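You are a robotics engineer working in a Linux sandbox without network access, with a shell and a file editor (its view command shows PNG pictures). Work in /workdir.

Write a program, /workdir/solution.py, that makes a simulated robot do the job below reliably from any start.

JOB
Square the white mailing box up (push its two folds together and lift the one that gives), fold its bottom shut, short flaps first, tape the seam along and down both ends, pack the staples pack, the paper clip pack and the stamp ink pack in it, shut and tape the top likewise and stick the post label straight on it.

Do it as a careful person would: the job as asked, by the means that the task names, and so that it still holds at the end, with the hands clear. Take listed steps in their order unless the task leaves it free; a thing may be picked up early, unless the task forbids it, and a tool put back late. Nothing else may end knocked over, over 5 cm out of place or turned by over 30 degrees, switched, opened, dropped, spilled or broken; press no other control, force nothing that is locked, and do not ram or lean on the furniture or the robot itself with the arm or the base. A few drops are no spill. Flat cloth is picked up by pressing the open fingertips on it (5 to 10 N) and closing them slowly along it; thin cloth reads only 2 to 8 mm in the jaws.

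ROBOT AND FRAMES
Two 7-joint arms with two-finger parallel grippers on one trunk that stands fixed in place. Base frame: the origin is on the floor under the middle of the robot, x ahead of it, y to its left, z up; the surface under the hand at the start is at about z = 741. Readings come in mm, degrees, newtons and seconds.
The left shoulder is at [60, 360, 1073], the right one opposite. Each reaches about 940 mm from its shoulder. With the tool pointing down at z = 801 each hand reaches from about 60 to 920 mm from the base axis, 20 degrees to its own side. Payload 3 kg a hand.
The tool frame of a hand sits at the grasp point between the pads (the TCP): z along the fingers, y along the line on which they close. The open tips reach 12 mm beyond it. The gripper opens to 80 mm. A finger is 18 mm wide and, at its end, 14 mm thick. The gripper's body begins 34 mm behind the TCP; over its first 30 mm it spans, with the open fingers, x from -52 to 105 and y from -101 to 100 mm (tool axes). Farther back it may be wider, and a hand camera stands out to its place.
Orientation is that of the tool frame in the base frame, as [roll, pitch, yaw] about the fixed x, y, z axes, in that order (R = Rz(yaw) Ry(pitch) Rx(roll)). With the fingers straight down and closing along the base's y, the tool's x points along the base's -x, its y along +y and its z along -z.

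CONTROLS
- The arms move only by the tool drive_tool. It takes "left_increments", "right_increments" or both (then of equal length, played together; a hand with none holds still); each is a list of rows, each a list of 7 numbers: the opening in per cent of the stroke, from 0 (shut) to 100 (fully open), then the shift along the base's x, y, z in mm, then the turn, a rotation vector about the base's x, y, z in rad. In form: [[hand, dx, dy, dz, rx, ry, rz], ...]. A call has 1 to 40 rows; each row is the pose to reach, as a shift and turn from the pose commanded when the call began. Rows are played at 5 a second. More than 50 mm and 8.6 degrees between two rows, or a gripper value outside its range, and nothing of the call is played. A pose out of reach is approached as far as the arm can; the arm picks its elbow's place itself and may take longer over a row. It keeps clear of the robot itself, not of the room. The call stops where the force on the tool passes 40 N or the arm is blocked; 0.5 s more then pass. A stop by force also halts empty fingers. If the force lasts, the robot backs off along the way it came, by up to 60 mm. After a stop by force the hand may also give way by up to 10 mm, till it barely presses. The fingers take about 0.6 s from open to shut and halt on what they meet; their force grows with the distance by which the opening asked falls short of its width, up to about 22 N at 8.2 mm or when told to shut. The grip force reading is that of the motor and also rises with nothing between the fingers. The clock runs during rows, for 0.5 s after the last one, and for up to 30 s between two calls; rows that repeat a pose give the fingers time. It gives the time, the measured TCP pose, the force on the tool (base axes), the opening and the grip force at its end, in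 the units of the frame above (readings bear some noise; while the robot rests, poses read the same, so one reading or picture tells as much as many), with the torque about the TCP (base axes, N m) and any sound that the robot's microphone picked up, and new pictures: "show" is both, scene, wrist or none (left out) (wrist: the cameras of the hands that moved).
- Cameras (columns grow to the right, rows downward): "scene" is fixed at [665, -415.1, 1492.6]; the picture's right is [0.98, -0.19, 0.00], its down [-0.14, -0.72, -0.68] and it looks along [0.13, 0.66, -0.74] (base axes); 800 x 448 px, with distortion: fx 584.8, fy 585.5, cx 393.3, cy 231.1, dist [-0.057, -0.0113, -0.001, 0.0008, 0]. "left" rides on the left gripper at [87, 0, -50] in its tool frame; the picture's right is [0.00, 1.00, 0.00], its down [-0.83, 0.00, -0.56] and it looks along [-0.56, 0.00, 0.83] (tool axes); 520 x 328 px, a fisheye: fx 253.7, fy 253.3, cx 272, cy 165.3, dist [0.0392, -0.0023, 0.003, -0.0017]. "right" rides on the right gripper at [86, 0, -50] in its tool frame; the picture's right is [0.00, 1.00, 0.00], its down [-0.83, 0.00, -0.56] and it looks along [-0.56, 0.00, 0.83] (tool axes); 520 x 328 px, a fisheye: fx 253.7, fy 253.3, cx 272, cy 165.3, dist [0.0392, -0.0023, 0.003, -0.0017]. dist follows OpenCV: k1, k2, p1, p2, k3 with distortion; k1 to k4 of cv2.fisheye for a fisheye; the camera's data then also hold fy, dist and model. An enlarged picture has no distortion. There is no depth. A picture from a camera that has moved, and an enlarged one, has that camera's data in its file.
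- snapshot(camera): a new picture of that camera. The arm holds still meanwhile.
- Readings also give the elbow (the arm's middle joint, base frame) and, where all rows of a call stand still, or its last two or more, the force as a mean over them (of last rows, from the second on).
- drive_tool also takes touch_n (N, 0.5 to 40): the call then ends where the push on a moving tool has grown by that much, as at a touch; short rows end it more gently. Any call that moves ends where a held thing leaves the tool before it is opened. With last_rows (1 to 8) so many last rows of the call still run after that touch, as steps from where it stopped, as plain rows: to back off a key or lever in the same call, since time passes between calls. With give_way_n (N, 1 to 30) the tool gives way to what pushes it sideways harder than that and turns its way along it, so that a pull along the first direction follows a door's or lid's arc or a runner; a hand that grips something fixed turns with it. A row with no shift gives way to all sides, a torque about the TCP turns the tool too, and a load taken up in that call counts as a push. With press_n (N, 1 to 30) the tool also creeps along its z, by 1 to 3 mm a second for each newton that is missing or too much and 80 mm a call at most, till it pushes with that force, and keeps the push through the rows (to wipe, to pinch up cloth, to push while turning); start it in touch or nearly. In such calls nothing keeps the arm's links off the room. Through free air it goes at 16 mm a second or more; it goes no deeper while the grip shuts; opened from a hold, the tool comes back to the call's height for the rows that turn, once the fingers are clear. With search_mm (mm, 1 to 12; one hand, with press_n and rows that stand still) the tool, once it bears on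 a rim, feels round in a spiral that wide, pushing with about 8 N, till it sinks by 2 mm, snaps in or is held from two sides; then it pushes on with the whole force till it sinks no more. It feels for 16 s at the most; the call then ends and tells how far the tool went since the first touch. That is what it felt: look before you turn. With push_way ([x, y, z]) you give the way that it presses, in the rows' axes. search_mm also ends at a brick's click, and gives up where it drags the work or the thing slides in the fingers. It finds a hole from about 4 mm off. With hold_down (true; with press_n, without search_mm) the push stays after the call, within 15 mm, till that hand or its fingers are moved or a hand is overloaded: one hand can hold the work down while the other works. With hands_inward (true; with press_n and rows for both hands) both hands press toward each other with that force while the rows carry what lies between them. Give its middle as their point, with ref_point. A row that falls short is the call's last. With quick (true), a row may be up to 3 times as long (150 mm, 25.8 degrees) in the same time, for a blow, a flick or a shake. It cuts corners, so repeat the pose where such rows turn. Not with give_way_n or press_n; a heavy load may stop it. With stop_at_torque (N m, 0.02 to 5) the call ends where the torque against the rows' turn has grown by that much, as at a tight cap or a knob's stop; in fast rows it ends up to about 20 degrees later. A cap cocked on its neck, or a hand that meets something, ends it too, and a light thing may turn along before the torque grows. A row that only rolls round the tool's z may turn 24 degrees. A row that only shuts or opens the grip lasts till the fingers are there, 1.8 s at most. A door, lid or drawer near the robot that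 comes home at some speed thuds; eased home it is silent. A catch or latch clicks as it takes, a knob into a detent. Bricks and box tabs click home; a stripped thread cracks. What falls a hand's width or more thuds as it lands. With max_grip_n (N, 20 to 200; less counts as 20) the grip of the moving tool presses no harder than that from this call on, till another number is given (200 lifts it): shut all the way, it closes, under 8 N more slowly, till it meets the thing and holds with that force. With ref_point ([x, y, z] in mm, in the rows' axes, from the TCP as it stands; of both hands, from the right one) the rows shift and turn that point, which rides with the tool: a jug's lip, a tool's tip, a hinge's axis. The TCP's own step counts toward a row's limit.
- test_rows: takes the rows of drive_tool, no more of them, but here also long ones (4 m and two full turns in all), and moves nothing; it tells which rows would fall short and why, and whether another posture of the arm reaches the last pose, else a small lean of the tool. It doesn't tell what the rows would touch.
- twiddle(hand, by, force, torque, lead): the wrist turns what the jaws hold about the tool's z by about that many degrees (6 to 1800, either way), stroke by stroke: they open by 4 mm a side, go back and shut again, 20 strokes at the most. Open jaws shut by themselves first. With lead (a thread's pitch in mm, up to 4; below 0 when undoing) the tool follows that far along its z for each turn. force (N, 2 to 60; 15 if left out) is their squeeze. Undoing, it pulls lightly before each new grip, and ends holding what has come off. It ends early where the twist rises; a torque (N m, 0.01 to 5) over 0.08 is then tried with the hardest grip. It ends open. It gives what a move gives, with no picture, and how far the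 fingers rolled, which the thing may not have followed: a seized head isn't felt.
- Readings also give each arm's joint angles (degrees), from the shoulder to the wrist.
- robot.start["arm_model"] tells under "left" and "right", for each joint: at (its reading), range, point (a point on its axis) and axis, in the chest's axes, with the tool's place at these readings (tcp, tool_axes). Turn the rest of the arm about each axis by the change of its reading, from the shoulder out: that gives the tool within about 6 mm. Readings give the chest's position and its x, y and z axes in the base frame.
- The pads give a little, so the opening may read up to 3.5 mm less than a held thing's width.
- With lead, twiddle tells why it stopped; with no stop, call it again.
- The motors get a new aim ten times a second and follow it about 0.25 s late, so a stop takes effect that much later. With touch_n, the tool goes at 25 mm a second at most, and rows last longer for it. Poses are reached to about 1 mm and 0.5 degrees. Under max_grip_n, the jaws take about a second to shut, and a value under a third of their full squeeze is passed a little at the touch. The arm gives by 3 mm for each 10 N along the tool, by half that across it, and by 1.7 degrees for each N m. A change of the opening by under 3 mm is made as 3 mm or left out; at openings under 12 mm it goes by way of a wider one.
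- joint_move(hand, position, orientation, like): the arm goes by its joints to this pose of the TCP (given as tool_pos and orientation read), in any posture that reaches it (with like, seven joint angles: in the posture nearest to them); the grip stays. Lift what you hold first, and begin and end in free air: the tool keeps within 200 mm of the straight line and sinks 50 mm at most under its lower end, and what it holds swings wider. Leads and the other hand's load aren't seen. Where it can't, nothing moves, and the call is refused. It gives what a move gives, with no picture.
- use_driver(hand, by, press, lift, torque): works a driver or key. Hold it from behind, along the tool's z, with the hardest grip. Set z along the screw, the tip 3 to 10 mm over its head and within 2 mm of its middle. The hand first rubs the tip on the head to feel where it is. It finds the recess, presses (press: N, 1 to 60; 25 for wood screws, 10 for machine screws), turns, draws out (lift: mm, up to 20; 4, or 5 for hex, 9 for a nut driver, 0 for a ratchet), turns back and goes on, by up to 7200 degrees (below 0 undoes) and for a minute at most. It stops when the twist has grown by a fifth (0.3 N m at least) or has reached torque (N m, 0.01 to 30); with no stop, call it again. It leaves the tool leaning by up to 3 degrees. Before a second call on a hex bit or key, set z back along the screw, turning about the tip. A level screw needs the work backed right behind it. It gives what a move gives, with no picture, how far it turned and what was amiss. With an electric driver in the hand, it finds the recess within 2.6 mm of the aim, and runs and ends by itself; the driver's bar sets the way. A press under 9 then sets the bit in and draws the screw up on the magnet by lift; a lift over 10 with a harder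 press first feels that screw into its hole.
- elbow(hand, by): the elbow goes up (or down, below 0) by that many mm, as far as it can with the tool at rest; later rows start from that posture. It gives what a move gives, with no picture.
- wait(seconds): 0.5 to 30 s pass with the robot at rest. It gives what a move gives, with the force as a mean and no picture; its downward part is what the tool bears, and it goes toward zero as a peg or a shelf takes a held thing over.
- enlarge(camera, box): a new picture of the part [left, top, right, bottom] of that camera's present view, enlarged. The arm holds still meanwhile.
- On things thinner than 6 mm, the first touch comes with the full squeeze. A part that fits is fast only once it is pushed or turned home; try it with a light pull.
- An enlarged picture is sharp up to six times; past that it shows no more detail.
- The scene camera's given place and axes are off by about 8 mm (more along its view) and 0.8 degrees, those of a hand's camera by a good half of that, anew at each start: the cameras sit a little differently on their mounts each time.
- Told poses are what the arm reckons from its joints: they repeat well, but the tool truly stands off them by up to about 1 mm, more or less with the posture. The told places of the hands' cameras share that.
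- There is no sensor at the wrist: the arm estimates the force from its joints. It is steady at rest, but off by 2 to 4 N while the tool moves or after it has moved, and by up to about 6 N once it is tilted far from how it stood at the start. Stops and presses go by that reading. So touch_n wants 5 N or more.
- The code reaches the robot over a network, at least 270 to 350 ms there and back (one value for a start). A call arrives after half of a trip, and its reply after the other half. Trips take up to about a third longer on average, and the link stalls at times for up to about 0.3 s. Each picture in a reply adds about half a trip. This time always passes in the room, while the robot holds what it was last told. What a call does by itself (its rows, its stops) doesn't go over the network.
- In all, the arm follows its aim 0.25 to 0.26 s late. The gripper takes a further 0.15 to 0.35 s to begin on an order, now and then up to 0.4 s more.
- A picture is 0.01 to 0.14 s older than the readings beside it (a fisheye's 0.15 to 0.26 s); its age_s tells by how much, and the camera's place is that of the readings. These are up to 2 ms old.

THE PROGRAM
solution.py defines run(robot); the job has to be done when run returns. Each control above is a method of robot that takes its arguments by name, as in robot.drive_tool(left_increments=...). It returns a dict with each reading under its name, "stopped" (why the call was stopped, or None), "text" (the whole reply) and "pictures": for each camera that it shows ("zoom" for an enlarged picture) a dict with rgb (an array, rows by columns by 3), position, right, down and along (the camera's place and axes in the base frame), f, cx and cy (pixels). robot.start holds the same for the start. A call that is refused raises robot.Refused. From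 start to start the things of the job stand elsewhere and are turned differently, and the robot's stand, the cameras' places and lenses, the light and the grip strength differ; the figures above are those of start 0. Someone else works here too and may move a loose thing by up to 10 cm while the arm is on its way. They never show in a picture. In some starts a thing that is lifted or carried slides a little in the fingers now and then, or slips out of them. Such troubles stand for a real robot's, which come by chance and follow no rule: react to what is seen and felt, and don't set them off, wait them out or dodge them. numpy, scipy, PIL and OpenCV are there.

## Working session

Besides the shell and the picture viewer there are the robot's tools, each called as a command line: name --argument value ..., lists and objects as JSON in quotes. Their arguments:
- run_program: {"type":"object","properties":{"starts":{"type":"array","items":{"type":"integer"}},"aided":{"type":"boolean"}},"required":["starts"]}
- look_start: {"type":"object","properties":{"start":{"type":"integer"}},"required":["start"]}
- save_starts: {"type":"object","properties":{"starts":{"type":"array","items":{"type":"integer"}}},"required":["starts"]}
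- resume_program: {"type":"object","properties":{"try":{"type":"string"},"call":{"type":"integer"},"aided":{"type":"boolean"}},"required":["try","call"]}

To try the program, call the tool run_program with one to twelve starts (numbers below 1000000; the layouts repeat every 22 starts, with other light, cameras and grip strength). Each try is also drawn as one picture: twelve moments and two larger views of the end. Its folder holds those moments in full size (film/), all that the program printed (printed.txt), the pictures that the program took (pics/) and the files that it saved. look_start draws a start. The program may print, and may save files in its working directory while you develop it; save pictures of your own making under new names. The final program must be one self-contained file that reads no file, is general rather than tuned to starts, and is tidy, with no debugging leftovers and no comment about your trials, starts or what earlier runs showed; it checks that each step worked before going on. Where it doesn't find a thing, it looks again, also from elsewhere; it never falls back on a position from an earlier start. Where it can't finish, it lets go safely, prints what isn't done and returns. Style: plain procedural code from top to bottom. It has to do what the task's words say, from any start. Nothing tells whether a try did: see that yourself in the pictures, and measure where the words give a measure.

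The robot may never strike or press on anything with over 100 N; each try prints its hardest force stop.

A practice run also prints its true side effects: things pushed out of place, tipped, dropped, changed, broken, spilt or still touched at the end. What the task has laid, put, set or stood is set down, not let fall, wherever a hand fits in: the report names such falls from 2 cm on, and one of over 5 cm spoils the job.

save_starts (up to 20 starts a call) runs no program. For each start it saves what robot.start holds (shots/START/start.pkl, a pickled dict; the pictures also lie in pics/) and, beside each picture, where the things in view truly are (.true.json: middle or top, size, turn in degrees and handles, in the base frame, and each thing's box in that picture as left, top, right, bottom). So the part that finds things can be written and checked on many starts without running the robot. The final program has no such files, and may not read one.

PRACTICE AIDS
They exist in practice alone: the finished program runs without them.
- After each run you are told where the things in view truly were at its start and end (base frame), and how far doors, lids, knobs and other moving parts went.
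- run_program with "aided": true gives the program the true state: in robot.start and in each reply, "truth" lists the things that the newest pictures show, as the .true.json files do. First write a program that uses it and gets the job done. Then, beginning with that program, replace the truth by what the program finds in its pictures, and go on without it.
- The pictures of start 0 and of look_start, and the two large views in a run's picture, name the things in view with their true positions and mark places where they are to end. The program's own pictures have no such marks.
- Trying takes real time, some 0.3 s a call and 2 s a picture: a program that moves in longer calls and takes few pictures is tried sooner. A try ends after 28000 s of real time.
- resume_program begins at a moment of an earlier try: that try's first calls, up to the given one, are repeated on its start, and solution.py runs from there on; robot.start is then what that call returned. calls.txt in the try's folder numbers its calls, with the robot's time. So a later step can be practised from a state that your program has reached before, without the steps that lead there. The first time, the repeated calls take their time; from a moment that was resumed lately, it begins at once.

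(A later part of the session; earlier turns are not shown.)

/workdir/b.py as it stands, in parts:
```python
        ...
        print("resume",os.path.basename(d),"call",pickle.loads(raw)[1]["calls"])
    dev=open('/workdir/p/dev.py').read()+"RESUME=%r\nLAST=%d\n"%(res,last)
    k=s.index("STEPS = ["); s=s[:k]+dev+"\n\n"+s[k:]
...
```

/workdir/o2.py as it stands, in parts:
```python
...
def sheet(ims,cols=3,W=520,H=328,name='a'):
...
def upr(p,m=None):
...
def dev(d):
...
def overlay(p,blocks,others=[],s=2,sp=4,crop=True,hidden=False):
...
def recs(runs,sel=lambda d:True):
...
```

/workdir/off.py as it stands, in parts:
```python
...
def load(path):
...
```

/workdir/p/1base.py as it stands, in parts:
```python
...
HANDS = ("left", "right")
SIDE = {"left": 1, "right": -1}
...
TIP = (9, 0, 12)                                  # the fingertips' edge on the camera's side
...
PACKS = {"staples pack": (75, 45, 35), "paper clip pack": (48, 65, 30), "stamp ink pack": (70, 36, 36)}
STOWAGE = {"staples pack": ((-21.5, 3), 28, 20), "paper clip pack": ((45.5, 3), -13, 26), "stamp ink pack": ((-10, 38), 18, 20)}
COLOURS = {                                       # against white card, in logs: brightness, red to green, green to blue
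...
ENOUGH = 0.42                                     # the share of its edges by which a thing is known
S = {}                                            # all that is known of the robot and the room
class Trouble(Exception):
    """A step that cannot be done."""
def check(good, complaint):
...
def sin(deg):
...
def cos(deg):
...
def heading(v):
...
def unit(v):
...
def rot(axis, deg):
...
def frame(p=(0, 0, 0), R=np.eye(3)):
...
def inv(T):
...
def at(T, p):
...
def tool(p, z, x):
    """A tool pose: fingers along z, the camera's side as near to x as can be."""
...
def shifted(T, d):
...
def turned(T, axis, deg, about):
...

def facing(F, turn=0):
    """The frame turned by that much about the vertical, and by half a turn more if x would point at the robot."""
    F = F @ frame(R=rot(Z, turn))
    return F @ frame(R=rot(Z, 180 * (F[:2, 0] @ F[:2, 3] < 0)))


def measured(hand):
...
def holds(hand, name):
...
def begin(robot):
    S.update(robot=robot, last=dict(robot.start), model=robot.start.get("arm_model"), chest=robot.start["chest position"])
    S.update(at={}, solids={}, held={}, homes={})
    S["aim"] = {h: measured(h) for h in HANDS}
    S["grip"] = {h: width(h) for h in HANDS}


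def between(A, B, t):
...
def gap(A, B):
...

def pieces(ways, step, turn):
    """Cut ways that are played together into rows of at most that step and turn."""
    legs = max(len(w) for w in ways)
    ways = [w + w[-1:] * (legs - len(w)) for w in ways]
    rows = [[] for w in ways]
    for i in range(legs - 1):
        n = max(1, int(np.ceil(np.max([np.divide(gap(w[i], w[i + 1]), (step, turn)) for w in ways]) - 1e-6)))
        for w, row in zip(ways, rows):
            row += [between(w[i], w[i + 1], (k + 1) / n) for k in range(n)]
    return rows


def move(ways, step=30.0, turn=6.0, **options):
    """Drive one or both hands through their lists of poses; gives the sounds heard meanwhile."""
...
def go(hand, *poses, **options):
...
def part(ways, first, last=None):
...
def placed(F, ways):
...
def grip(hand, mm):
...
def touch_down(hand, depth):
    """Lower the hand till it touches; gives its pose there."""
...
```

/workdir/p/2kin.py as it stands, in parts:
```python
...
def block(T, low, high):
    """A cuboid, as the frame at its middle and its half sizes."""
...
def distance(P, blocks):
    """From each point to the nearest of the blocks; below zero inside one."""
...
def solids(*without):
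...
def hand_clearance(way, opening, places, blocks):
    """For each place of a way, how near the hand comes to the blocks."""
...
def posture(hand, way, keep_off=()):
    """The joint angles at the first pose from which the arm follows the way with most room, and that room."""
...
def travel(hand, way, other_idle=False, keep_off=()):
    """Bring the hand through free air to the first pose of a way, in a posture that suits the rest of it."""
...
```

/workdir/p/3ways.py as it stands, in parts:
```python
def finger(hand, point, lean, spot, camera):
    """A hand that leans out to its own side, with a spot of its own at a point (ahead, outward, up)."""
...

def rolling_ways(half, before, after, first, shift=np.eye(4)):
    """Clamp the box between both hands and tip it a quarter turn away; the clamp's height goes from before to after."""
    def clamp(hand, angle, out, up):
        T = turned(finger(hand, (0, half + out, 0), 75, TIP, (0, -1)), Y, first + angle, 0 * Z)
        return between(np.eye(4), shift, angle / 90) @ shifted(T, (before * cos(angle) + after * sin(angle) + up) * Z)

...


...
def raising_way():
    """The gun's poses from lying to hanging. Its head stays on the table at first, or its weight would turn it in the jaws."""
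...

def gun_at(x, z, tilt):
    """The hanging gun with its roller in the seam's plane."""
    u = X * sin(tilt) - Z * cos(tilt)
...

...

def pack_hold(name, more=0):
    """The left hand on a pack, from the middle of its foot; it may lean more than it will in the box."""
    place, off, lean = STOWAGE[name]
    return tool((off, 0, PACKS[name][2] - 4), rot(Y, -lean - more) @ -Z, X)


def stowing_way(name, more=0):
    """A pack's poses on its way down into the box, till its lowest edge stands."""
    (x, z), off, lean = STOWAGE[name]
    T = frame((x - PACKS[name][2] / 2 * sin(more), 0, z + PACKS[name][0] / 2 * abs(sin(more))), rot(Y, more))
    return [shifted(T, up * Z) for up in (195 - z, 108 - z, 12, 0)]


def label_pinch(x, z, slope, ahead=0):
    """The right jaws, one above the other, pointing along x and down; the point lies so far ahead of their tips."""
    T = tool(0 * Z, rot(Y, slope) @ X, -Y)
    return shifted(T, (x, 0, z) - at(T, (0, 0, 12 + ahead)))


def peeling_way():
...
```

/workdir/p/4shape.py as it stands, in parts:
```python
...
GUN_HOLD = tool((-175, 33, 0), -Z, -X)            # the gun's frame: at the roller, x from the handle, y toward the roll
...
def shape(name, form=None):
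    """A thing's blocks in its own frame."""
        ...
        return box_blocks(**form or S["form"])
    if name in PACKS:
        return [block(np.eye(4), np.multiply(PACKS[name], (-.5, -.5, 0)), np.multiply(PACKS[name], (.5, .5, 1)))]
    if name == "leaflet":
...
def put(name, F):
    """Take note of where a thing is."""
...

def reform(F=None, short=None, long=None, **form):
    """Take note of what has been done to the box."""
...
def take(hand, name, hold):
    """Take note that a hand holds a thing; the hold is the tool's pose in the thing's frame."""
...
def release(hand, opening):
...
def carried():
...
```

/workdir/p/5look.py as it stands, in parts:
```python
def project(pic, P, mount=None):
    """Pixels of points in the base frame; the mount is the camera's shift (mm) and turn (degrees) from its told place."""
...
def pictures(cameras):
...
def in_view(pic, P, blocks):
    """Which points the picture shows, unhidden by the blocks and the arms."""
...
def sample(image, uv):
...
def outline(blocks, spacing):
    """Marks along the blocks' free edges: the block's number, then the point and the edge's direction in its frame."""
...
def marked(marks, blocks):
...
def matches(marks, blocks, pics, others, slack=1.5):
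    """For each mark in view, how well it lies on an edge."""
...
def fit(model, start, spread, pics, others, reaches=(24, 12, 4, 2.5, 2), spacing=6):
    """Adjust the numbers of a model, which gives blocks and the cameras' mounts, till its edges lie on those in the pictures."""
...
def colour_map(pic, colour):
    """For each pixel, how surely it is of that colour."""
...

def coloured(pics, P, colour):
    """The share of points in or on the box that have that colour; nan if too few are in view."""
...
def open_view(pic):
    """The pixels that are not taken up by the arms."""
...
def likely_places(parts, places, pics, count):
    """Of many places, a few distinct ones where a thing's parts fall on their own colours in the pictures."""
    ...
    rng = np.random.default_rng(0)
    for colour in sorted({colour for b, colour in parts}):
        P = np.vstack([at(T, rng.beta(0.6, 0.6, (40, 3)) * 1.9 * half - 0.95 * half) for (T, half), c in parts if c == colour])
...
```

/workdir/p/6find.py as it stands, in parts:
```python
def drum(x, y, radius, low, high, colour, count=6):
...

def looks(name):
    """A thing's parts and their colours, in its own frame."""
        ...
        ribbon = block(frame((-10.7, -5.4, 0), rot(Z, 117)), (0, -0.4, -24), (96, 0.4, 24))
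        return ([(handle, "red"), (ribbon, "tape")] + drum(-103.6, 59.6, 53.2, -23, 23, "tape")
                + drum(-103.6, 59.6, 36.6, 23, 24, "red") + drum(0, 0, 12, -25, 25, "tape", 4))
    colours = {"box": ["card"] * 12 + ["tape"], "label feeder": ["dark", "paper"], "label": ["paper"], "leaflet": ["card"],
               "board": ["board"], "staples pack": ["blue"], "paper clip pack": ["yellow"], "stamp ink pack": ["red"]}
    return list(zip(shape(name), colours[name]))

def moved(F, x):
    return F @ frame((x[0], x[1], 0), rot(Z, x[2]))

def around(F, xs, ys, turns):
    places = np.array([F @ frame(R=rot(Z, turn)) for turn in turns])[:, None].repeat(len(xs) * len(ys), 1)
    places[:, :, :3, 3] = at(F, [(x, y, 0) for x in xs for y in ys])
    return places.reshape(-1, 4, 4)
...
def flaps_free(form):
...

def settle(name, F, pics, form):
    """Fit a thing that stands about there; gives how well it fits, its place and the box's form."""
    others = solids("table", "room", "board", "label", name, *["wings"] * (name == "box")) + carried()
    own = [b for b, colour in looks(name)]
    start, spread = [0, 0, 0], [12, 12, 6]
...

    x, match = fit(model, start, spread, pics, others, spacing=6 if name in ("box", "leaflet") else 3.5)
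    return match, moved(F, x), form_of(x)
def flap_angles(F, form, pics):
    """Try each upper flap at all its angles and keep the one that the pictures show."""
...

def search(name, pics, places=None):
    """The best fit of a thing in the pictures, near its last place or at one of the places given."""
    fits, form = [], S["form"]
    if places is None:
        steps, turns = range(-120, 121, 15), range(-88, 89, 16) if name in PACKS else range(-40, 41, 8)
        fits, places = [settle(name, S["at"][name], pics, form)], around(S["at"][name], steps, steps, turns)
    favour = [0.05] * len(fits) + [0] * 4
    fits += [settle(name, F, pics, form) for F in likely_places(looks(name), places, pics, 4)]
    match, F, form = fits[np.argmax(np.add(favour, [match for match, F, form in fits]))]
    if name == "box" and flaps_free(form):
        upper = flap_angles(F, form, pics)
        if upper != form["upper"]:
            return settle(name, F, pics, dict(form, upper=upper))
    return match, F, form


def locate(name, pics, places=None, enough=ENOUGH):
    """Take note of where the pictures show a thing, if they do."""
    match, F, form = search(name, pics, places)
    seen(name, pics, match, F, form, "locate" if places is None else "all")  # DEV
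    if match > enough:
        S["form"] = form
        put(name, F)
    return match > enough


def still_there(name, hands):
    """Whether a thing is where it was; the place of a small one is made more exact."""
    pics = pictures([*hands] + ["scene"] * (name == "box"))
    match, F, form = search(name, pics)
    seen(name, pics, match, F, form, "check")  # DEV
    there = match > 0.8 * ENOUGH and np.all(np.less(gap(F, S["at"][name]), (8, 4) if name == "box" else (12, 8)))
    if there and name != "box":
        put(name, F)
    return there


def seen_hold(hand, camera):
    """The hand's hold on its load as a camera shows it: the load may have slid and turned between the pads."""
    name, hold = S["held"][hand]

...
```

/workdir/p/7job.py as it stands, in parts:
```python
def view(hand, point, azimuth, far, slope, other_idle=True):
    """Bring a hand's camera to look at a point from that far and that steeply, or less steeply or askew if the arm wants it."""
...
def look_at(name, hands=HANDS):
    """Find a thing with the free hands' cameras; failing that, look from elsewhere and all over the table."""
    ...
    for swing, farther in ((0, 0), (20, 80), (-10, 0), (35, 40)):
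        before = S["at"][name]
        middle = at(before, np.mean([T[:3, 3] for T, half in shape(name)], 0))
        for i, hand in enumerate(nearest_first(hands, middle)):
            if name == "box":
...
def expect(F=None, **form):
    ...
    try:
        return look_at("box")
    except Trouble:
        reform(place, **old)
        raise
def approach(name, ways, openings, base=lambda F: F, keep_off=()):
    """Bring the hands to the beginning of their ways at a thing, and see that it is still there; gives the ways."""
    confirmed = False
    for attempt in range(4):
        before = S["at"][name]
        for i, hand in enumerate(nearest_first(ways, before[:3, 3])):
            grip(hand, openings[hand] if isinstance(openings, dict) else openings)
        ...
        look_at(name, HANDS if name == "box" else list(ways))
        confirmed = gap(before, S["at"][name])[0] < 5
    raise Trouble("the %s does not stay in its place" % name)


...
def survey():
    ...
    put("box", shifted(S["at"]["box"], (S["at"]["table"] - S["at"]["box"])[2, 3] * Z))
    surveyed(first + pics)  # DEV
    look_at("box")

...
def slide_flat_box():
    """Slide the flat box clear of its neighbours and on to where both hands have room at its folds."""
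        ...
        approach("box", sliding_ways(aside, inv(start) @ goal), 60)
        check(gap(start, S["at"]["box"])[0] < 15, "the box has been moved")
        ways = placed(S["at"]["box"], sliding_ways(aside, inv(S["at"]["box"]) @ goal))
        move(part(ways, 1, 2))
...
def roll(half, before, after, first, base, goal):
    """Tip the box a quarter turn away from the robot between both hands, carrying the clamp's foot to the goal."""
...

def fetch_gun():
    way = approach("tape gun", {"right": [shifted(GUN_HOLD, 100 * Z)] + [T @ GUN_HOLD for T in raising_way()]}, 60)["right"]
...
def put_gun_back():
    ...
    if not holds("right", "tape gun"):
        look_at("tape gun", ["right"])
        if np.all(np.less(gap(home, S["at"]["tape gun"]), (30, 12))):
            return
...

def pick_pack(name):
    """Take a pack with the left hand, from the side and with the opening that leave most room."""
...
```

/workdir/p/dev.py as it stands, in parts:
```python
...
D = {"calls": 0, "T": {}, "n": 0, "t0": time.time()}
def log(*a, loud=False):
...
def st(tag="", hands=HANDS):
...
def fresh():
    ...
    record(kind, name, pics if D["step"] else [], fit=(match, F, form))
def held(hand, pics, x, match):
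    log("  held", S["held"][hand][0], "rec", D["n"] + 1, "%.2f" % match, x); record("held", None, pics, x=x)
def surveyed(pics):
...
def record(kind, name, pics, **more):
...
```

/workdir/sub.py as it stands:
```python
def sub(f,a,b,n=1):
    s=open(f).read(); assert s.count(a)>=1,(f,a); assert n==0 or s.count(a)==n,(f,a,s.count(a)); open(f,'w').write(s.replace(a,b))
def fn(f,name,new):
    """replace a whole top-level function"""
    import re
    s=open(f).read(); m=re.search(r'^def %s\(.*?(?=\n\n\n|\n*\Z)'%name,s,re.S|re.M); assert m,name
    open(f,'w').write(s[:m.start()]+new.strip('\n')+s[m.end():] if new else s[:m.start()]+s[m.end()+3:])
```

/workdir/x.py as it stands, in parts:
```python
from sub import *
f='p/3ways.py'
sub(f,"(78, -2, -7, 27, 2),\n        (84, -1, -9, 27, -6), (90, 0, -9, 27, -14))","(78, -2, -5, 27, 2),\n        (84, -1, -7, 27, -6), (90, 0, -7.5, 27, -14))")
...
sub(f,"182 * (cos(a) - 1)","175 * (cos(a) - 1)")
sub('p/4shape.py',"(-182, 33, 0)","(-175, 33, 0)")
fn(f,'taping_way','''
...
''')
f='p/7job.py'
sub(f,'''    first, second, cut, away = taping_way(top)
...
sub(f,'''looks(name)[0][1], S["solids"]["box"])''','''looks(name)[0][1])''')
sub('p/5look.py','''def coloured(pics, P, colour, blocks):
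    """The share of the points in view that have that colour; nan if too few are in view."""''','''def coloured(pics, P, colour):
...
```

```bash
cd /workdir && cp -r p p_065 && python3 - <<'EOF'
exec(open('/workdir/sub.py').read())
import re,glob
# --- sizes of the packs follow the face they lie on
for f in ('p/3ways.py','p/4shape.py','p/7job.py'):
    s=open(f).read(); open(f,'w').write(s.replace('PACKS[name]','S["size"][name]'))
sub('p/1base.py','S.update(at={}, solids={}, held={}, homes={})','S.update(at={}, solids={}, held={}, homes={}, size=dict(PACKS))')
sub('p/1base.py','STOWAGE = {"staples pack": ((-21.5, 3), 28, 20), "paper clip pack": ((45.5, 3), -13, 26), "stamp ink pack": ((-10, 38), 18, 20)}',
'''STOWAGE = {                                       # in the box: the gripped end's place and foot, from it to the jaws, the hand's lean
    "staples pack": (16, 3, -9.5, 20), "paper clip pack": (21.5, 3, 11, 26), "stamp ink pack": (25, 38, -17, 20)}''')
fn('p/3ways.py','pack_hold','''def pack_hold(name, more=0):
    """The left hand on a pack, from the middle of its foot; it may lean more than it will in the box."""
    (end, z, inset, lean), (length, breadth, height) = STOWAGE[name], S["size"][name]
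    return tool((inset - np.sign(inset) * length / 2, 0, height - 4), rot(Y, -lean - more) @ -Z, X)
''')
fn('p/3ways.py','stowing_way','''def stowing_way(name, more=0):
    """A pack's poses on its way down into the box, till its lowest edge stands."""
    (end, z, inset, lean), (length, breadth, height) = STOWAGE[name], S["size"][name]
    T = frame((end + np.sign(inset) * length / 2 - height / 2 * sin(more), 0, z + length / 2 * abs(sin(more))), rot(Y, more))
    return [shifted(T, up * Z) for up in (195 - z, 108 - z, 12, 0)]


def tipping_way(half, height, turn):
    """The shut fingers push a standing thing over its far edge, along x."""
    arc = [half * X + rot(Y, a) @ (-2 * half, 0, height) for a in (0, 15, 30, 42)]
    points = [arc[0] + (-12, 0, 70), arc[0] - 12 * X, *arc, arc[-1] + (-30, 0, 70)]
    return [tool(p + (-9 - 5 * abs(sin(turn)), 0, 12), -Z, rot(Z, turn) @ X) for p in points]
''')
fn('p/3ways.py','rolling_ways','''def rolling_ways(half, before, after, first, shift=np.eye(4), turn=90):
    """Clamp the box between both hands and tip it away by the turn; the clamp's height goes from before to after."""
    def clamp(hand, t, out, up):
        T = turned(finger(hand, (0, half + out, 0), 75, TIP, (0, -1)), Y, first + t * turn, 0 * Z)
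        return between(np.eye(4), shift, t) @ shifted(T, (before * cos(t * turn) + after * sin(t * turn) + up) * Z)

    stages = [(0, 50, 30), (0, 20, 0), (0, -5, 0)] + [(t, -5, 6) for t in np.linspace(0, 1, 16)] + [(1, -5, 0), (1, 20, 0), (1, 50, 40)]
    return {hand: [clamp(hand, *k) for k in stages] for hand in HANDS}
''')
sub('p/3ways.py','''def gun_at(x, z, tilt):''','''def swinging_way(F, camera):
    """The upright hand at the end of the lying gun's handle, and on its way up while the gun turns between the pads."""
    ahead = unit(F[:3, 0] * (1, 1, 0))
    grasp = tool(at(F, (-278, 33, 0)), F[2, 1] * F[:3, 1] - Z, camera * np.cross(F[:3, 1], Z))
    return [shifted(grasp, (290 - 290 * cos(a) + 29 * sin(a)) * ahead + (290 * sin(a) + 29 * cos(a) - 29) * Z) for a in range(0, 61, 12)]


def gun_at(x, z, tilt):''')
# --- finding
sub('p/1base.py','''def facing(F, turn=0):''','''def level(F):
    return frame(F[:3, 3], rot(Z, heading(F[:3, 0])))


def facing(F, turn=0):''')
sub('p/6find.py','def looks(name):','def looks(name, form=None):')
sub('p/6find.py','zip(shape(name), colours[name])','zip(shape(name, form), colours[name])')
sub('p/6find.py','return F @ frame((x[0], x[1], 0), rot(Z, x[2]))','return level(F) @ frame((x[0], x[1], 0), rot(Z, x[2])) @ inv(level(F)) @ F')
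sub('p/6find.py','np.array([F @ frame(R=rot(Z, turn)) for turn in turns])','np.array([moved(F, (0, 0, turn)) for turn in turns])')
sub('p/6find.py','places[:, :, :3, 3] = at(F, ','places[:, :, :3, 3] = at(level(F), ')
sub('p/6find.py','''    others = solids("table", "room", "board", "label", name, *["wings"] * (name == "box")) + carried()
''','')
sub('p/6find.py','fit(model, start, spread, pics, others, spacing','fit(model, start, spread, pics, hiding(name), spacing')
sub('p/6find.py','''def settle(''','''def hiding(name):
    """The blocks that may hide a thing."""
    return solids("table", "room", "board", "label", name, *["wings"] * (name == "box")) + carried()


def settle(''')
sub('p/6find.py','    if name in PACKS:\n        F = shifted','    if name in PACKS and F[2, 3] < S["at"]["table"][2, 3] + 14:\n        F = shifted')
fn('p/6find.py','search','''def search(name, pics, places=None):
    """The best fit of a thing in the pictures, near its last place or at one of the places given."""
    fits, form = [], S["form"]
    if places is None:
        steps, turns = range(-120, 121, 15), range(-88, 89, 16) if name in PACKS else range(-40, 41, 8)
        fits, places = [settle(name, S["at"][name], pics, form)], around(S["at"][name], steps, steps, turns)
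    favour = 0.05 * len(fits)
    fits += [settle(name, F, pics, form) for F in likely_places(looks(name), places, pics, 4)]
    if name == "box" and form["stance"] == "lying" and "box" in S["homes"] and max(found[0] for found in fits) < ENOUGH:
        for other in [dict(form, shear=shear) for shear in (2, 14, 26, 45, 65, 90)]:
            fits += [settle(name, F, pics, other) for F in likely_places(looks(name, other), places, pics, 2)]
    match, F, form = max(fits, key=lambda found: found[0] + favour * (found is fits[0]))
    if name == "box" and flaps_free(form):
        upper = flap_angles(F, form, pics)
        if upper != form["upper"]:
            return settle(name, F, pics, dict(form, upper=upper))
    return match, F, form


def search_fallen(name, pics):
    """The best fit of a thing that has fallen: on any of its sides, on the table or on something else, and maybe askew."""
    def pose(x):
        return spot @ frame((x[0], x[1], x[3]), Rotation.from_rotvec((x[4], x[5], x[2]), degrees=True).as_matrix()) @ rest

    def model(x):
        return [(pose(x) @ T, half) for T, half in own], S["mount"]

    own, fits = [b for b, colour in looks(name)], []
    rim = marked(outline(own, 8), own)[0]
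    if name in PACKS:
        sides, steps, turns = product((Z, Y, X), (4, 40)), range(-210, 211, 14), range(0, 180, 20)
    else:
        sides = product((Z, -Z, (.35, -.94, 0), (.11, .99, 0), (-.77, -.64, 0)), (0, 30))
        steps, turns = range(-220, 221, 20), range(0, 360, 12)
    for up, height in sides:
        rest = inv(tool(rim.mean(0), up, X + 0.01 * Y))
        ground = frame((*middle_of(name)[:2], S["at"]["table"][2, 3] + height - at(rest, rim)[:, 2].min()))
        parts = [((rest @ T, half), colour) for (T, half), colour in looks(name)]
        for spot in likely_places(parts, around(ground, steps, steps, turns), pics, 2):
            x, match = fit(model, np.zeros(6), (12, 12, 8, 10, 7, 7), pics, hiding(name), (24, 24, 12, 12, 5, 4, 2.5, 2), 3.5)
            fits.append((match, pose(x)))
    log("  fits", np.round([100 * found[0] for found in fits]))  # DEV
    return max(fits, key=lambda found: found[0])
''')
sub('p/4shape.py','''def reform(''','''def middle_of(name):
    return at(S["at"][name], np.mean([T[:3, 3] for T, half in shape(name)], 0))


def reframe(name, turn):
    """Take note of a pack as standing on its lowest face, its longer side along x or turned from there."""
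    R, size = S["at"][name][:3, :3], np.array(S["size"][name])
    up = np.argmax(np.abs(R[2]))
    long = np.argmax(size * (np.arange(3) != up))
    F = tool(middle_of(name), R[:, up] * R[2, up], R[:, long]) @ frame(R=rot(Z, turn))
    S["size"][name] = np.abs(F[:3, :3].T @ R).round() @ size
    put(name, F @ frame(-size[up] / 2 * Z))


def reform(''')
J='p/7job.py'
sub(J,'''        before = S["at"][name]
        middle = at(before, np.mean([T[:3, 3] for T, half in shape(name)], 0))
''','''        before, middle = S["at"][name], middle_of(name)
''')
fn(J,'expect','''def look_for_fallen(hand, name):
    """Find a thing that has left the jaws, from three sides or more."""
    pics = []
    for swing, far in ((-20, 400), (25, 400), (0, 300), (45, 330), (-40, 330), (10, 460)):
        middle = middle_of(name)
        with suppress(Trouble):
            view(hand, middle, heading(middle - 360 * SIDE[hand] * Y) + swing * SIDE[hand], far, 60)
            pics += pictures([hand])
            match, F = search_fallen(name, pics) if len(pics) > 1 else (0, None)
            fallen(name, pics, match, F)  # DEV
            if match > ENOUGH:
                put(name, F)
                if len(pics) > 2:
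                    return F
    raise Trouble("the %s was not found again" % name)


def expect(F=None, **form):
    """See that the box has become so, at a new place if one is given; if not, it is taken to be as it was."""
    place, old = S["at"]["box"], dict(S["form"])
    reform(F, **form)
    try:
        pics = look_at("box")
    except Trouble:
        reform(place, **old)
        raise
    if F is not None:
        S["homes"]["box"] = S["at"]["box"]
    return pics
''')
sub(J,'''        confirmed = gap(before, S["at"][name])[0] < 5
''','''        confirmed = gap(before, S["at"][name])[0] < 5
        check(name != "box" or close(before, S["at"][name], 20, 5), "the box has been moved")
''')
sub(J,'''        check(gap(start, S["at"]["box"])[0] < 15, "the box has been moved")
''','')
sub('p/1base.py','''def pieces(''','''def close(A, B, mm, degrees):
    return np.all(np.less(gap(A, B), (mm, degrees)))


def pieces(''')
for f in (J,):
    s=open(f).read(); s=re.sub(r'np\.all\(np\.less\(gap\((\w+), (S\["at"\]\["[\w ]+"\])\), \((\d+), (\d+)\)\)\)',r'close(\1, \2, \3, \4)',s); open(f,'w').write(s)
sub('p/6find.py','np.all(np.less(gap(F, S["at"][name]), (8, 4) if name == "box" else (12, 8)))','close(F, S["at"][name], *((8, 4) if name == "box" else (12, 8)))')
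sub(J,'''    surveyed(first + pics)  # DEV
    look_at("box")''','''    surveyed(first + pics)  # DEV
    expect(S["at"]["box"])''')
fn(J,'roll','''def roll(half, before, after, first, base, goal, turn=90):
    """Tip the box away from the robot between both hands, carrying the clamp's foot to the goal."""
    approach("box", rolling_ways(half, before, after, first, inv(base(S["at"]["box"])) @ goal, turn), 60, base)
    F = base(S["at"]["box"])
    ways = placed(F, rolling_ways(half, before, after, first, inv(F) @ goal, turn))
    move(part(ways, 1, 2), step=20)
    move(part(ways, 2, 3), step=5)
    move(part(ways, 3, -2), step=15)
    move(part(ways, -2, -1), step=5)
    move(part(ways, -1))


def bring_box_back():
    """If the box has got out of its place, slide or carry it there again."""
    home, stance, shear = S["homes"]["box"], S["form"]["stance"], S["form"]["shear"]
    turn = 90 * (abs(unit(home[:2, 3]) @ home[:2, 0]) < 0.8)
    if close(facing(home, turn), facing(S["at"]["box"], turn), 20, 5):
        return
    S["homes"]["box"] = S["at"]["box"]
    if holds("right", "tape gun"):
        put_gun_back()
    if shear < 5:
        slide_flat_box()
    elif shear > 80 and not S["held"]:
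        height = {"lying": 95, "standing": 126, "on end": 114, "upright": 75}[stance]
        roll(113 if turn or stance == "lying" else 78.5, height, height, 0, lambda F: facing(F, turn), facing(home, turn), 0)
        expect(home)
''')
fn(J,'fetch_gun','''def tip_over(hand, name, F, half, height):
    """Lay down a thing that stands on the frame's origin, best along its x, or else the other way."""
    ways, rooms, things = [], [], solids(name, "table", "board")
    for back, turn in product((0, 180), range(0, 360, 90)):
        G = F @ frame(R=rot(Z, back))
        ways.append([G @ T for T in tipping_way(half, height, turn)])
        landing = at(G, (half + 0.7 * height, 0, 10))
        free = distance(landing, things) - height / 2, at(inv(S["at"]["table"]), landing)[0], hand_clearance(ways[-1], 0, [np.eye(4)], things)[0]
        rooms.append(min(*free, 3 * posture(hand, ways[-1])[1], 15) - back / 30)
    way = approach(name, {hand: [inv(S["at"][name]) @ T for T in ways[np.argmax(rooms)]]}, 80)[hand]
    log("tip", np.round(rooms))  # DEV
    grip(hand, 0)
    go(hand, *way[:2], step=15)
    go(hand, *way[2:], step=5)


def swing_gun_home():
    """Take the gun lightly by the end of its handle, so that it hangs, and lay it at its place right side up."""
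    F, home = S["at"]["tape gun"], S["homes"]["tape gun"]
    camera = max((1, -1), key=lambda camera: min(posture("right", swinging_way(G, camera))[1] for G in (F, home)))
    way = swinging_way(F, camera)
    way = approach("tape gun", {"right": [inv(F) @ T for T in [shifted(way[0], 100 * Z)] + way]}, 50)["right"]
    go("right", *way[:2], step=15)
    check(abs(grip("right", 18) - 22) < 2.5, "the jaws missed the gun's handle")
    take("right", "tape gun", tool((-278, 33, 0), X, camera * Z))
    go("right", *way[2:], shifted(way[-1], 90 * Z), step=12)
    way = swinging_way(home, camera)[::-1]
    above = shifted(way[0], 70 * Z + (70 if F[2, 2] > 0 else 170) * home[:3, 0])
    travel("right", [above] + way)
    on = shifted(touch_down("right", 90), -Z)
    go("right", on, frame((*way[0][:2, 3] + 45 * home[:2, 0], on[2, 3]), on[:3, :3]), *way, step=8)
    release("right", 50)
    put("tape gun", home)
    go("right", shifted(way[-1], 100 * Z))


def gun_way():
    return [shifted(GUN_HOLD, 100 * Z)] + [T @ GUN_HOLD for T in raising_way()]


def find_gun():
    """Find the gun; if it has fallen, see that it lies flat where the hand can raise it."""
    for attempt in range(4 * ("tape gun" in S["homes"])):
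        F = look_for_fallen("right", "tape gun")
        table = S["at"]["table"][2, 3]
        flat = frame((*F[:2, 3], table + 29), level(F)[:3, :3])
        way = [flat @ T for T in gun_way()]
        if close(F, flat, 8, 6) and posture("right", way)[1] > 5 and hand_clearance(way, 60, [np.eye(4)], solids("tape gun", "table")) > 0:
            put("tape gun", flat)
            break
        check(attempt < 3, "the tape gun does not lie flat")
        if abs(F[2, 2]) < 0.5:
            tip_over("right", "tape gun", frame((*at(F, (-104, 60, 0))[:2], table), rot(Z, heading(-F[:3, 2]))), 25, 88)
        else:
            swing_gun_home()
    look_at("tape gun", ["right"])


def fetch_gun():
    way = approach("tape gun", {"right": gun_way()}, 60)["right"]
    S["homes"].setdefault("tape gun", S["at"]["tape gun"])
    go("right", *way[:2], step=20)
    check(abs(grip("right", 0) - 22) < 3, "the jaws missed the gun's handle")
    take("right", "tape gun", GUN_HOLD)
    go("right", *way[2:], step=15, turn=4)
''')
sub(J,'''        look_at("tape gun", ["right"])
        if close''','''        find_gun()
        if close''')
sub(J,'''        look_at("tape gun", ["right"])
        fetch_gun()''','''        find_gun()
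        fetch_gun()''')
fn(J,'pick_pack','''def find_pack(name):
    """Find a pack; if it has fallen and stands on end, lay it down."""
    if name not in S["homes"]:
        return look_at(name, ["left"])
    for attempt in range(3):
        look_for_fallen("left", name)
        reframe(name, 90)
        thickness, breadth, height = S["size"][name]
        if height < 68:
            return
        tip_over("left", name, level(S["at"][name]), thickness / 2, height - 10)
    raise Trouble("the %s does not lie down" % name)


def pick_pack(name):
    """Take a pack with the left hand, from the side and with the opening that leave most room."""
    find_pack(name)
    choices, rooms = [], []
    for turn, more in product(range(0, 360, 90), (0, 5, 10, 15, -8, -15)):
        reframe(name, turn)
        F, size, hold = S["at"][name], S["size"][name], pack_hold(name, more)
        if size[0] <= PACKS[name][0] and size[1] < 68:
            way = [hold @ frame(-70 * Z), hold]
            reach = min(10, posture("left", [F @ T for T in way])[1]) - abs(more) / 2
            for spare in (24, 16, 10):
                choices.append((F, size, way, min(80, size[1] + spare)))
                clear = hand_clearance(way, choices[-1][3], [F], solids(name, "table", "board"))[0]
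                rooms.append(reach + spare / 4 + min(clear, 0))
    F, size, way, opening = choices[np.argmax(rooms)]
    log("hold", np.argmax(rooms), size, np.array(rooms)[::3].round())  # DEV
    S["size"][name] = size
    put(name, F)
    above, on = approach(name, {"left": way}, opening)["left"]
    S["homes"].setdefault(name, S["at"][name])
    go("left", above, on, step=15)
    check(abs(grip("left", size[1] - 5) - size[1]) < 3.8, "the jaws missed the " + name)
    st(name, ["left"])  # DEV
    take("left", name, way[-1])
    S["first sight"] = seen_hold("left", "left")
    go("left", shifted(on, 15 * Z), shifted(above, 20 * Z), step=15)
''')
sub(J,'''                look_at("box")
            step(*arguments)''','''                look_at("box")
                bring_box_back()
            step(*arguments)''')
sub(J,'''    for attempt in range(4):
        try:
            if attempt:''','''    for attempt in range(5):
        try:
            if attempt:''')
sub('p/4shape.py','''    F = tool(middle_of(name), R[:, up] * R[2, up], R[:, long]) @ frame(R=rot(Z, turn))''','''    F = facing(tool(middle_of(name), R[:, up] * R[2, up], R[:, long])) @ frame(R=rot(Z, turn))''')
sub('p/dev.py','def held(hand','''def fallen(name, pics, match, F):
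    t = fresh().get({"tape gun": "red tape gun"}.get(name, name), {})
    if F is not None: log("  fallen", name, "rec", D["n"] + 1, "%.2f" % match, "at", at(F, (-141.5, 50.5, 0) if name == "tape gun" else (0, 0, S["size"][name][2] / 2)), "true", t.get("centre"), "up", F[2, :3] * 10, "yaw %.0f" % heading(F[:3, 0]), loud=True); record("fallen", name, pics, fit=(match, F))
def held(hand''')
EOF
python3 b.py see && cat > t1.py <<'EOF'
exec(open('/workdir/o2.py').read())
ims=[]
for r,sel in (('63_11',lambda d:d['call']>429),('62_7',lambda d:d['call']>288)):
    P=[]
    for d,p in recs([r],lambda d:sel(d) and d['name']=='tape gun' and d['kind']=='locate'):
        if not P: S0=dict(S)
        P+=[q for q in p if q['name']=='right']
    S.update(S0); S['size']=dict(PACKS); print(r,len(P),[q['told'][:3,3] for q in P[:4]])
    P=[P[k] for k in (1,2,3)] if len(P)>3 else P
    t=time.time(); m,F=search_fallen('tape gun',P); print(m,F[:3,3],F[2,:3]*10,time.time()-t)
    ims+=[overlay(q,[(F@T,h) for (T,h),c in looks('tape gun')],hiding('tape gun')) for q in P]
sheet(ims,3,420,265)
EOF
python3 t1.py
```

```text
63_11 4 [array([ 442.7, -410.3, 1017.6]), array([ 419.3, -334.9, 1083.4]), array([ 441.7, -439.7, 1017.1]), array([ 467.3, -303.8, 1049.9])]
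  fits [30. 25. 30. 30. 26. 29. 34. 29. 25. 40. 28. 32. 28. 25. 30. 24. 34. 28. 26. 31.]
0.40348076168114627 [ 743.4 -417.6  885.8] [ 4.  -9.2 -0.1] 10.186166763305664
62_7 12 [array([ 346.1, -519. , 1029.1]), array([ 348. , -440.6, 1095.3]), array([ 336. , -546.7, 1028.9]), array([ 403.1, -426.5, 1061.7])]
  fits [26. 24. 25. 29. 23. 21. 28. 31. 20. 43. 29. 23. 25. 18. 26. 27. 26. 28. 17. 27.]
0.43450201877227757 [ 617.7 -522.6  897.5] [ 3.8 -9.1  1.6] 10.226239919662476
```

View /workdir/v/a.png

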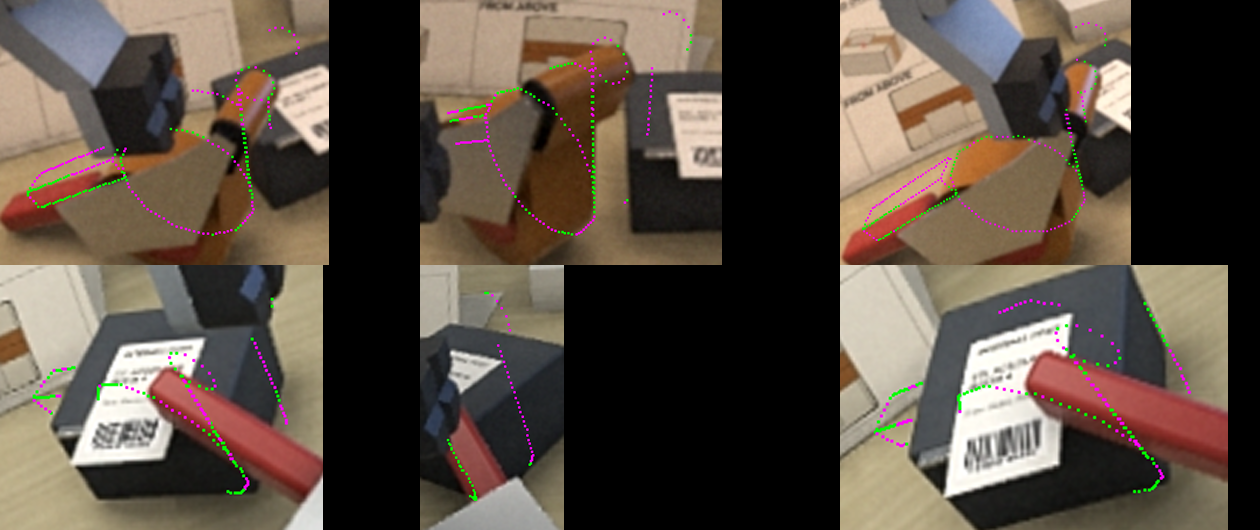

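```bash
cd /workdir && cat > t2.py <<'EOF'
exec(open('/workdir/o2.py').read())
ims=[]
def rect(q,G,w):
    u,v=np.meshgrid(np.arange(-220,30,.5),np.arange(130,-30,-.5)); P=at(G,np.stack([u,v,0*u+w],-1))
    m=sample(q['rgb'],project(q,P)).copy()
    for x in range(-200,30,50): m[:,(x+220)*2]=(0,255,255) if x==0 else (0,120,255)
    for y in range(0,130,50): m[(130-y)*2]=(0,255,255) if y==0 else (0,120,255)
    return m
for d,p in recs(['65_8','65_14'],lambda d:d['kind']=='held' and d['step']==8):
    G=measured('right')@inv(S['held']['right'][1]); print(at(inv(G),p[0]['told'][:3,3])); ims+=[rect(p[0],G,-29)]
for d,p in recs(['63_11'],lambda d:d['call']>429 and d['name']=='tape gun' and d['kind']=='locate'):
    t=d['T'].get('red tape gun'); ims+=[upr(p[0])]
print(t)
for d,p in recs(['62_7'],lambda d:d['call']>288 and d['name']=='tape gun' and d['kind']=='locate'):
    t=d['T'].get('red tape gun') or t
print(t)
sheet(ims[:4],2,500,320)
EOF
python3 t2.py
```

```text
[-219.3 -254.3  -73.2]
[-219.1 -255.1  -73.8]
{'name': 'red tape gun', 'centre': [775.0, -301.0, 787.0], 'size': [307.0, 125.0, 58.0], 'yaw': -130.0, 'tilt': 90, 'foot_top_z': [674.0, 901.0], 'handles': [[835.0, -229.0, 770.0]], 'call': 455}
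{'name': 'red tape gun', 'centre': [528.0, -525.0, 803.0], 'size': [307.0, 125.0, 58.0], 'yaw': -162.0, 'tilt': 160, 'foot_top_z': [722.0, 884.0], 'handles': [[618.0, -513.0, 832.0]], 'call': 368}
```

View /workdir/v/a.png

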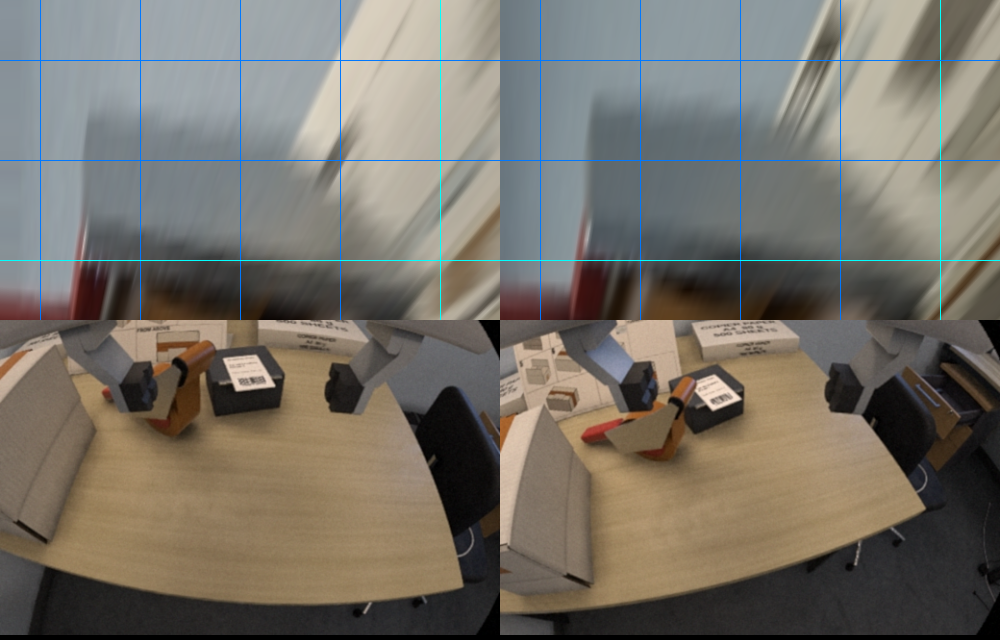

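```bash
cd /workdir && python3 - <<'EOF'
s=open('t2.py').read(); s=s[:s.index("for d,p in recs(['65_8'")]
exec(s)
u=rot(Z,-130)@rot(Y,-20.85)@X; v=rot(Z,-130)@rot(Y,-20.85)@-Z
G=frame((775,-301,787),np.column_stack([u,v,np.cross(u,v)]))@frame((141.5,-50.5,0)); pickle.dump(G,open('g63_11.pkl','wb'))
for d,p in recs(['63_11'],lambda d:d['call']>429 and d['name']=='tape gun' and d['kind']=='locate'):
    ims+=[rect(p[0],G,-29)]
sheet([ims[1],ims[3]],2,500,320)
EOF
```

```text
(no output)
```

View /workdir/v/a.png

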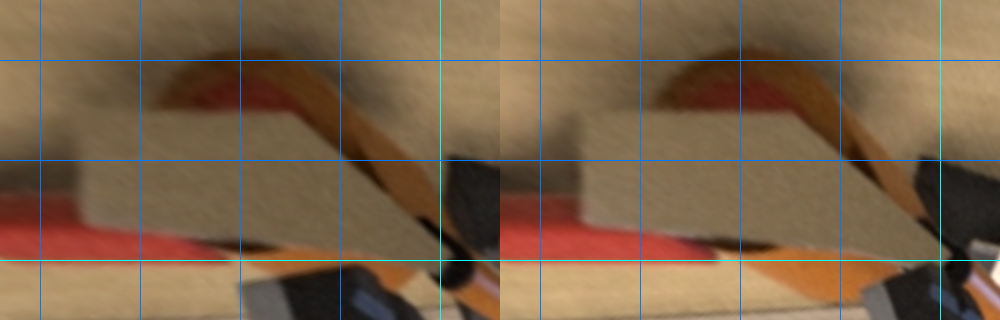

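```bash
cd /workdir && python3 - <<'EOF'
exec(open('/workdir/sub.py').read())
F='p/6find.py'
sub(F,'''        return ([(handle, "red"), (ribbon, "tape")] + drum(-103.6, 59.6, 53.2, -23, 23, "tape")
                + drum(-103.6, 59.6, 36.6, 23, 24, "red") + drum(0, 0, 12, -25, 25, "tape", 4))''','''        plate = [(block(frame((x, y, -29), rot(Z, turn)), 0 * Z, (length, breadth, 2.5)), "")
                 for x, y, turn, length, breadth in ((-180, 17, 0, 106, 57), (-180, 17, -4.6, 138, 36), (-11, 17, 138, 85, 28))]
        return ([(handle, "red"), (ribbon, "tape")] + plate + drum(-103.6, 59.6, 53.2, -23, 23, "tape")
                + drum(-103.6, 59.6, 36.6, -24, 24, "red") + drum(0, 0, 12, -25, 25, "tape", 4))''')
sub('p/5look.py','sorted({colour for b, colour in parts})','sorted({colour for b, colour in parts if colour})')
fn('p/5look.py','coloured','''def coloured(pics, P, colour, blocks=()):
    """The share of the points, unhidden by the box and the blocks, that have that colour; nan if too few are in view."""
    blocks = [*S["solids"]["box"], *blocks]
    seen = np.concatenate([sample(colour_map(pic, colour), project(pic, P)[None])[0][in_view(pic, P, blocks)] for pic in pics])
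    return seen.mean() if len(seen) > min(len(P) / 4, 20) else np.nan


def true_colours(parts, pics):
    """The share of the parts' faces that the pictures show in their own colours."""
    faces = [p for p in product((-1, -.6, 0, .6, 1), repeat=3) if np.sum(np.abs(p) == 1) == 1]
    shares = [coloured(pics, np.vstack([at(T, faces * half) for (T, half), c in parts if c == colour]), colour, [b for b, c in parts])
              for colour in {colour for b, colour in parts if colour}]
    return np.nan_to_num(shares).mean()
''')
sub(F,'''            fits.append((match, pose(x)))
''','''            share = true_colours([((pose(x) @ T, half), colour) for (T, half), colour in looks(name)], pics)
            fits.append((match * min(1, share / 0.75), pose(x)))
            D.setdefault("fits", []).append("%.0f/%.0f" % (100 * match, 100 * share))  # DEV
''')
sub(F,'''log("  fits", np.round([100 * found[0] for found in fits]))''','''log("  fits", *D.pop("fits"))''')
EOF
python3 t1.py; python3 -c "
import pickle,numpy as np; np.set_printoptions(precision=1,suppress=True); G=pickle.load(open('g63_11.pkl','rb')); print(G[:3,3],G[2,:3]*10)"
```

```text
63_11 4 [array([ 442.7, -410.3, 1017.6]), array([ 419.3, -334.9, 1083.4]), array([ 441.7, -439.7, 1017.1]), array([ 467.3, -303.8, 1049.9])]
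  fits 40/2 35/2 25/13 30/28 22/7 35/65 35/66 30/14 21/35 36/1 21/1 31/4 25/16 21/5 32/0 26/17 28/21 25/17 23/4 31/3
0.3144072970598866 [ 827.8 -343.8  789.5] [ -0.3  -0.8 -10. ] 11.737362384796143
62_7 12 [array([ 346.1, -519. , 1029.1]), array([ 348. , -440.6, 1095.3]), array([ 336. , -546.7, 1028.9]), array([ 403.1, -426.5, 1061.7])]
  fits 21/25 24/15 24/16 29/13 38/5 22/9 34/4 25/1 25/7 18/12 24/16 31/0 23/3 28/11 24/32 24/8 32/4 24/6 21/0 26/0
0.10552840099912579 [ 513.7 -449.2  794.1] [1.4 9.9 0.3] 11.917941570281982
[ 701.6 -388.5  884.6] [ 3.6 -9.3 -0. ]
```

```bash
cd /workdir && cat > t1.py <<'EOF'
exec(open('/workdir/o2.py').read())
ims=[]; G=pickle.load(open('g63_11.pkl','rb'))
P=[]
for d,p in recs(['63_11'],lambda d:d['call']>429 and d['name']=='tape gun' and d['kind']=='locate'):
    if not P: S0=dict(S)
    P+=[q for q in p if q['name']=='right']
S.update(S0); S['size']=dict(PACKS); print(middle_of('tape gun'))
P=P[1:]
parts=[((G@T,h),c) for (T,h),c in looks('tape gun')]; B=[b for b,c in parts]
print(matches(outline(B,3.5),B,P,hiding('tape gun')).mean(),true_colours(parts,P))
put('tape gun',shifted(S['at']['tape gun'],(100,70,0)))
m,F=search_fallen('tape gun',P); print(m,F[:3,3],F[2,:3]*10)
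ims+=[overlay(q,B,hiding('tape gun')) for q in P]+[upr(q,np.dstack([colour_map(q,'red'),colour_map(q,'tape'),1-open_view(q)])*255) for q in P]
sheet(ims,3,420,265)
EOF
python3 t1.py
```

```text
[ 608.4 -430.3  767.1]
0.5930933714125606 0.6219769
  fits 41/2 37/12 30/6 31/27 34/64 30/13 35/66 32/15 23/3 66/63 31/2 17/3 26/19 26/25 28/2 30/17 32/11 29/20 24/3 24/0
0.5547650936247626 [ 705.4 -390.5  882.9] [ 3.6 -9.3 -0.2]
```

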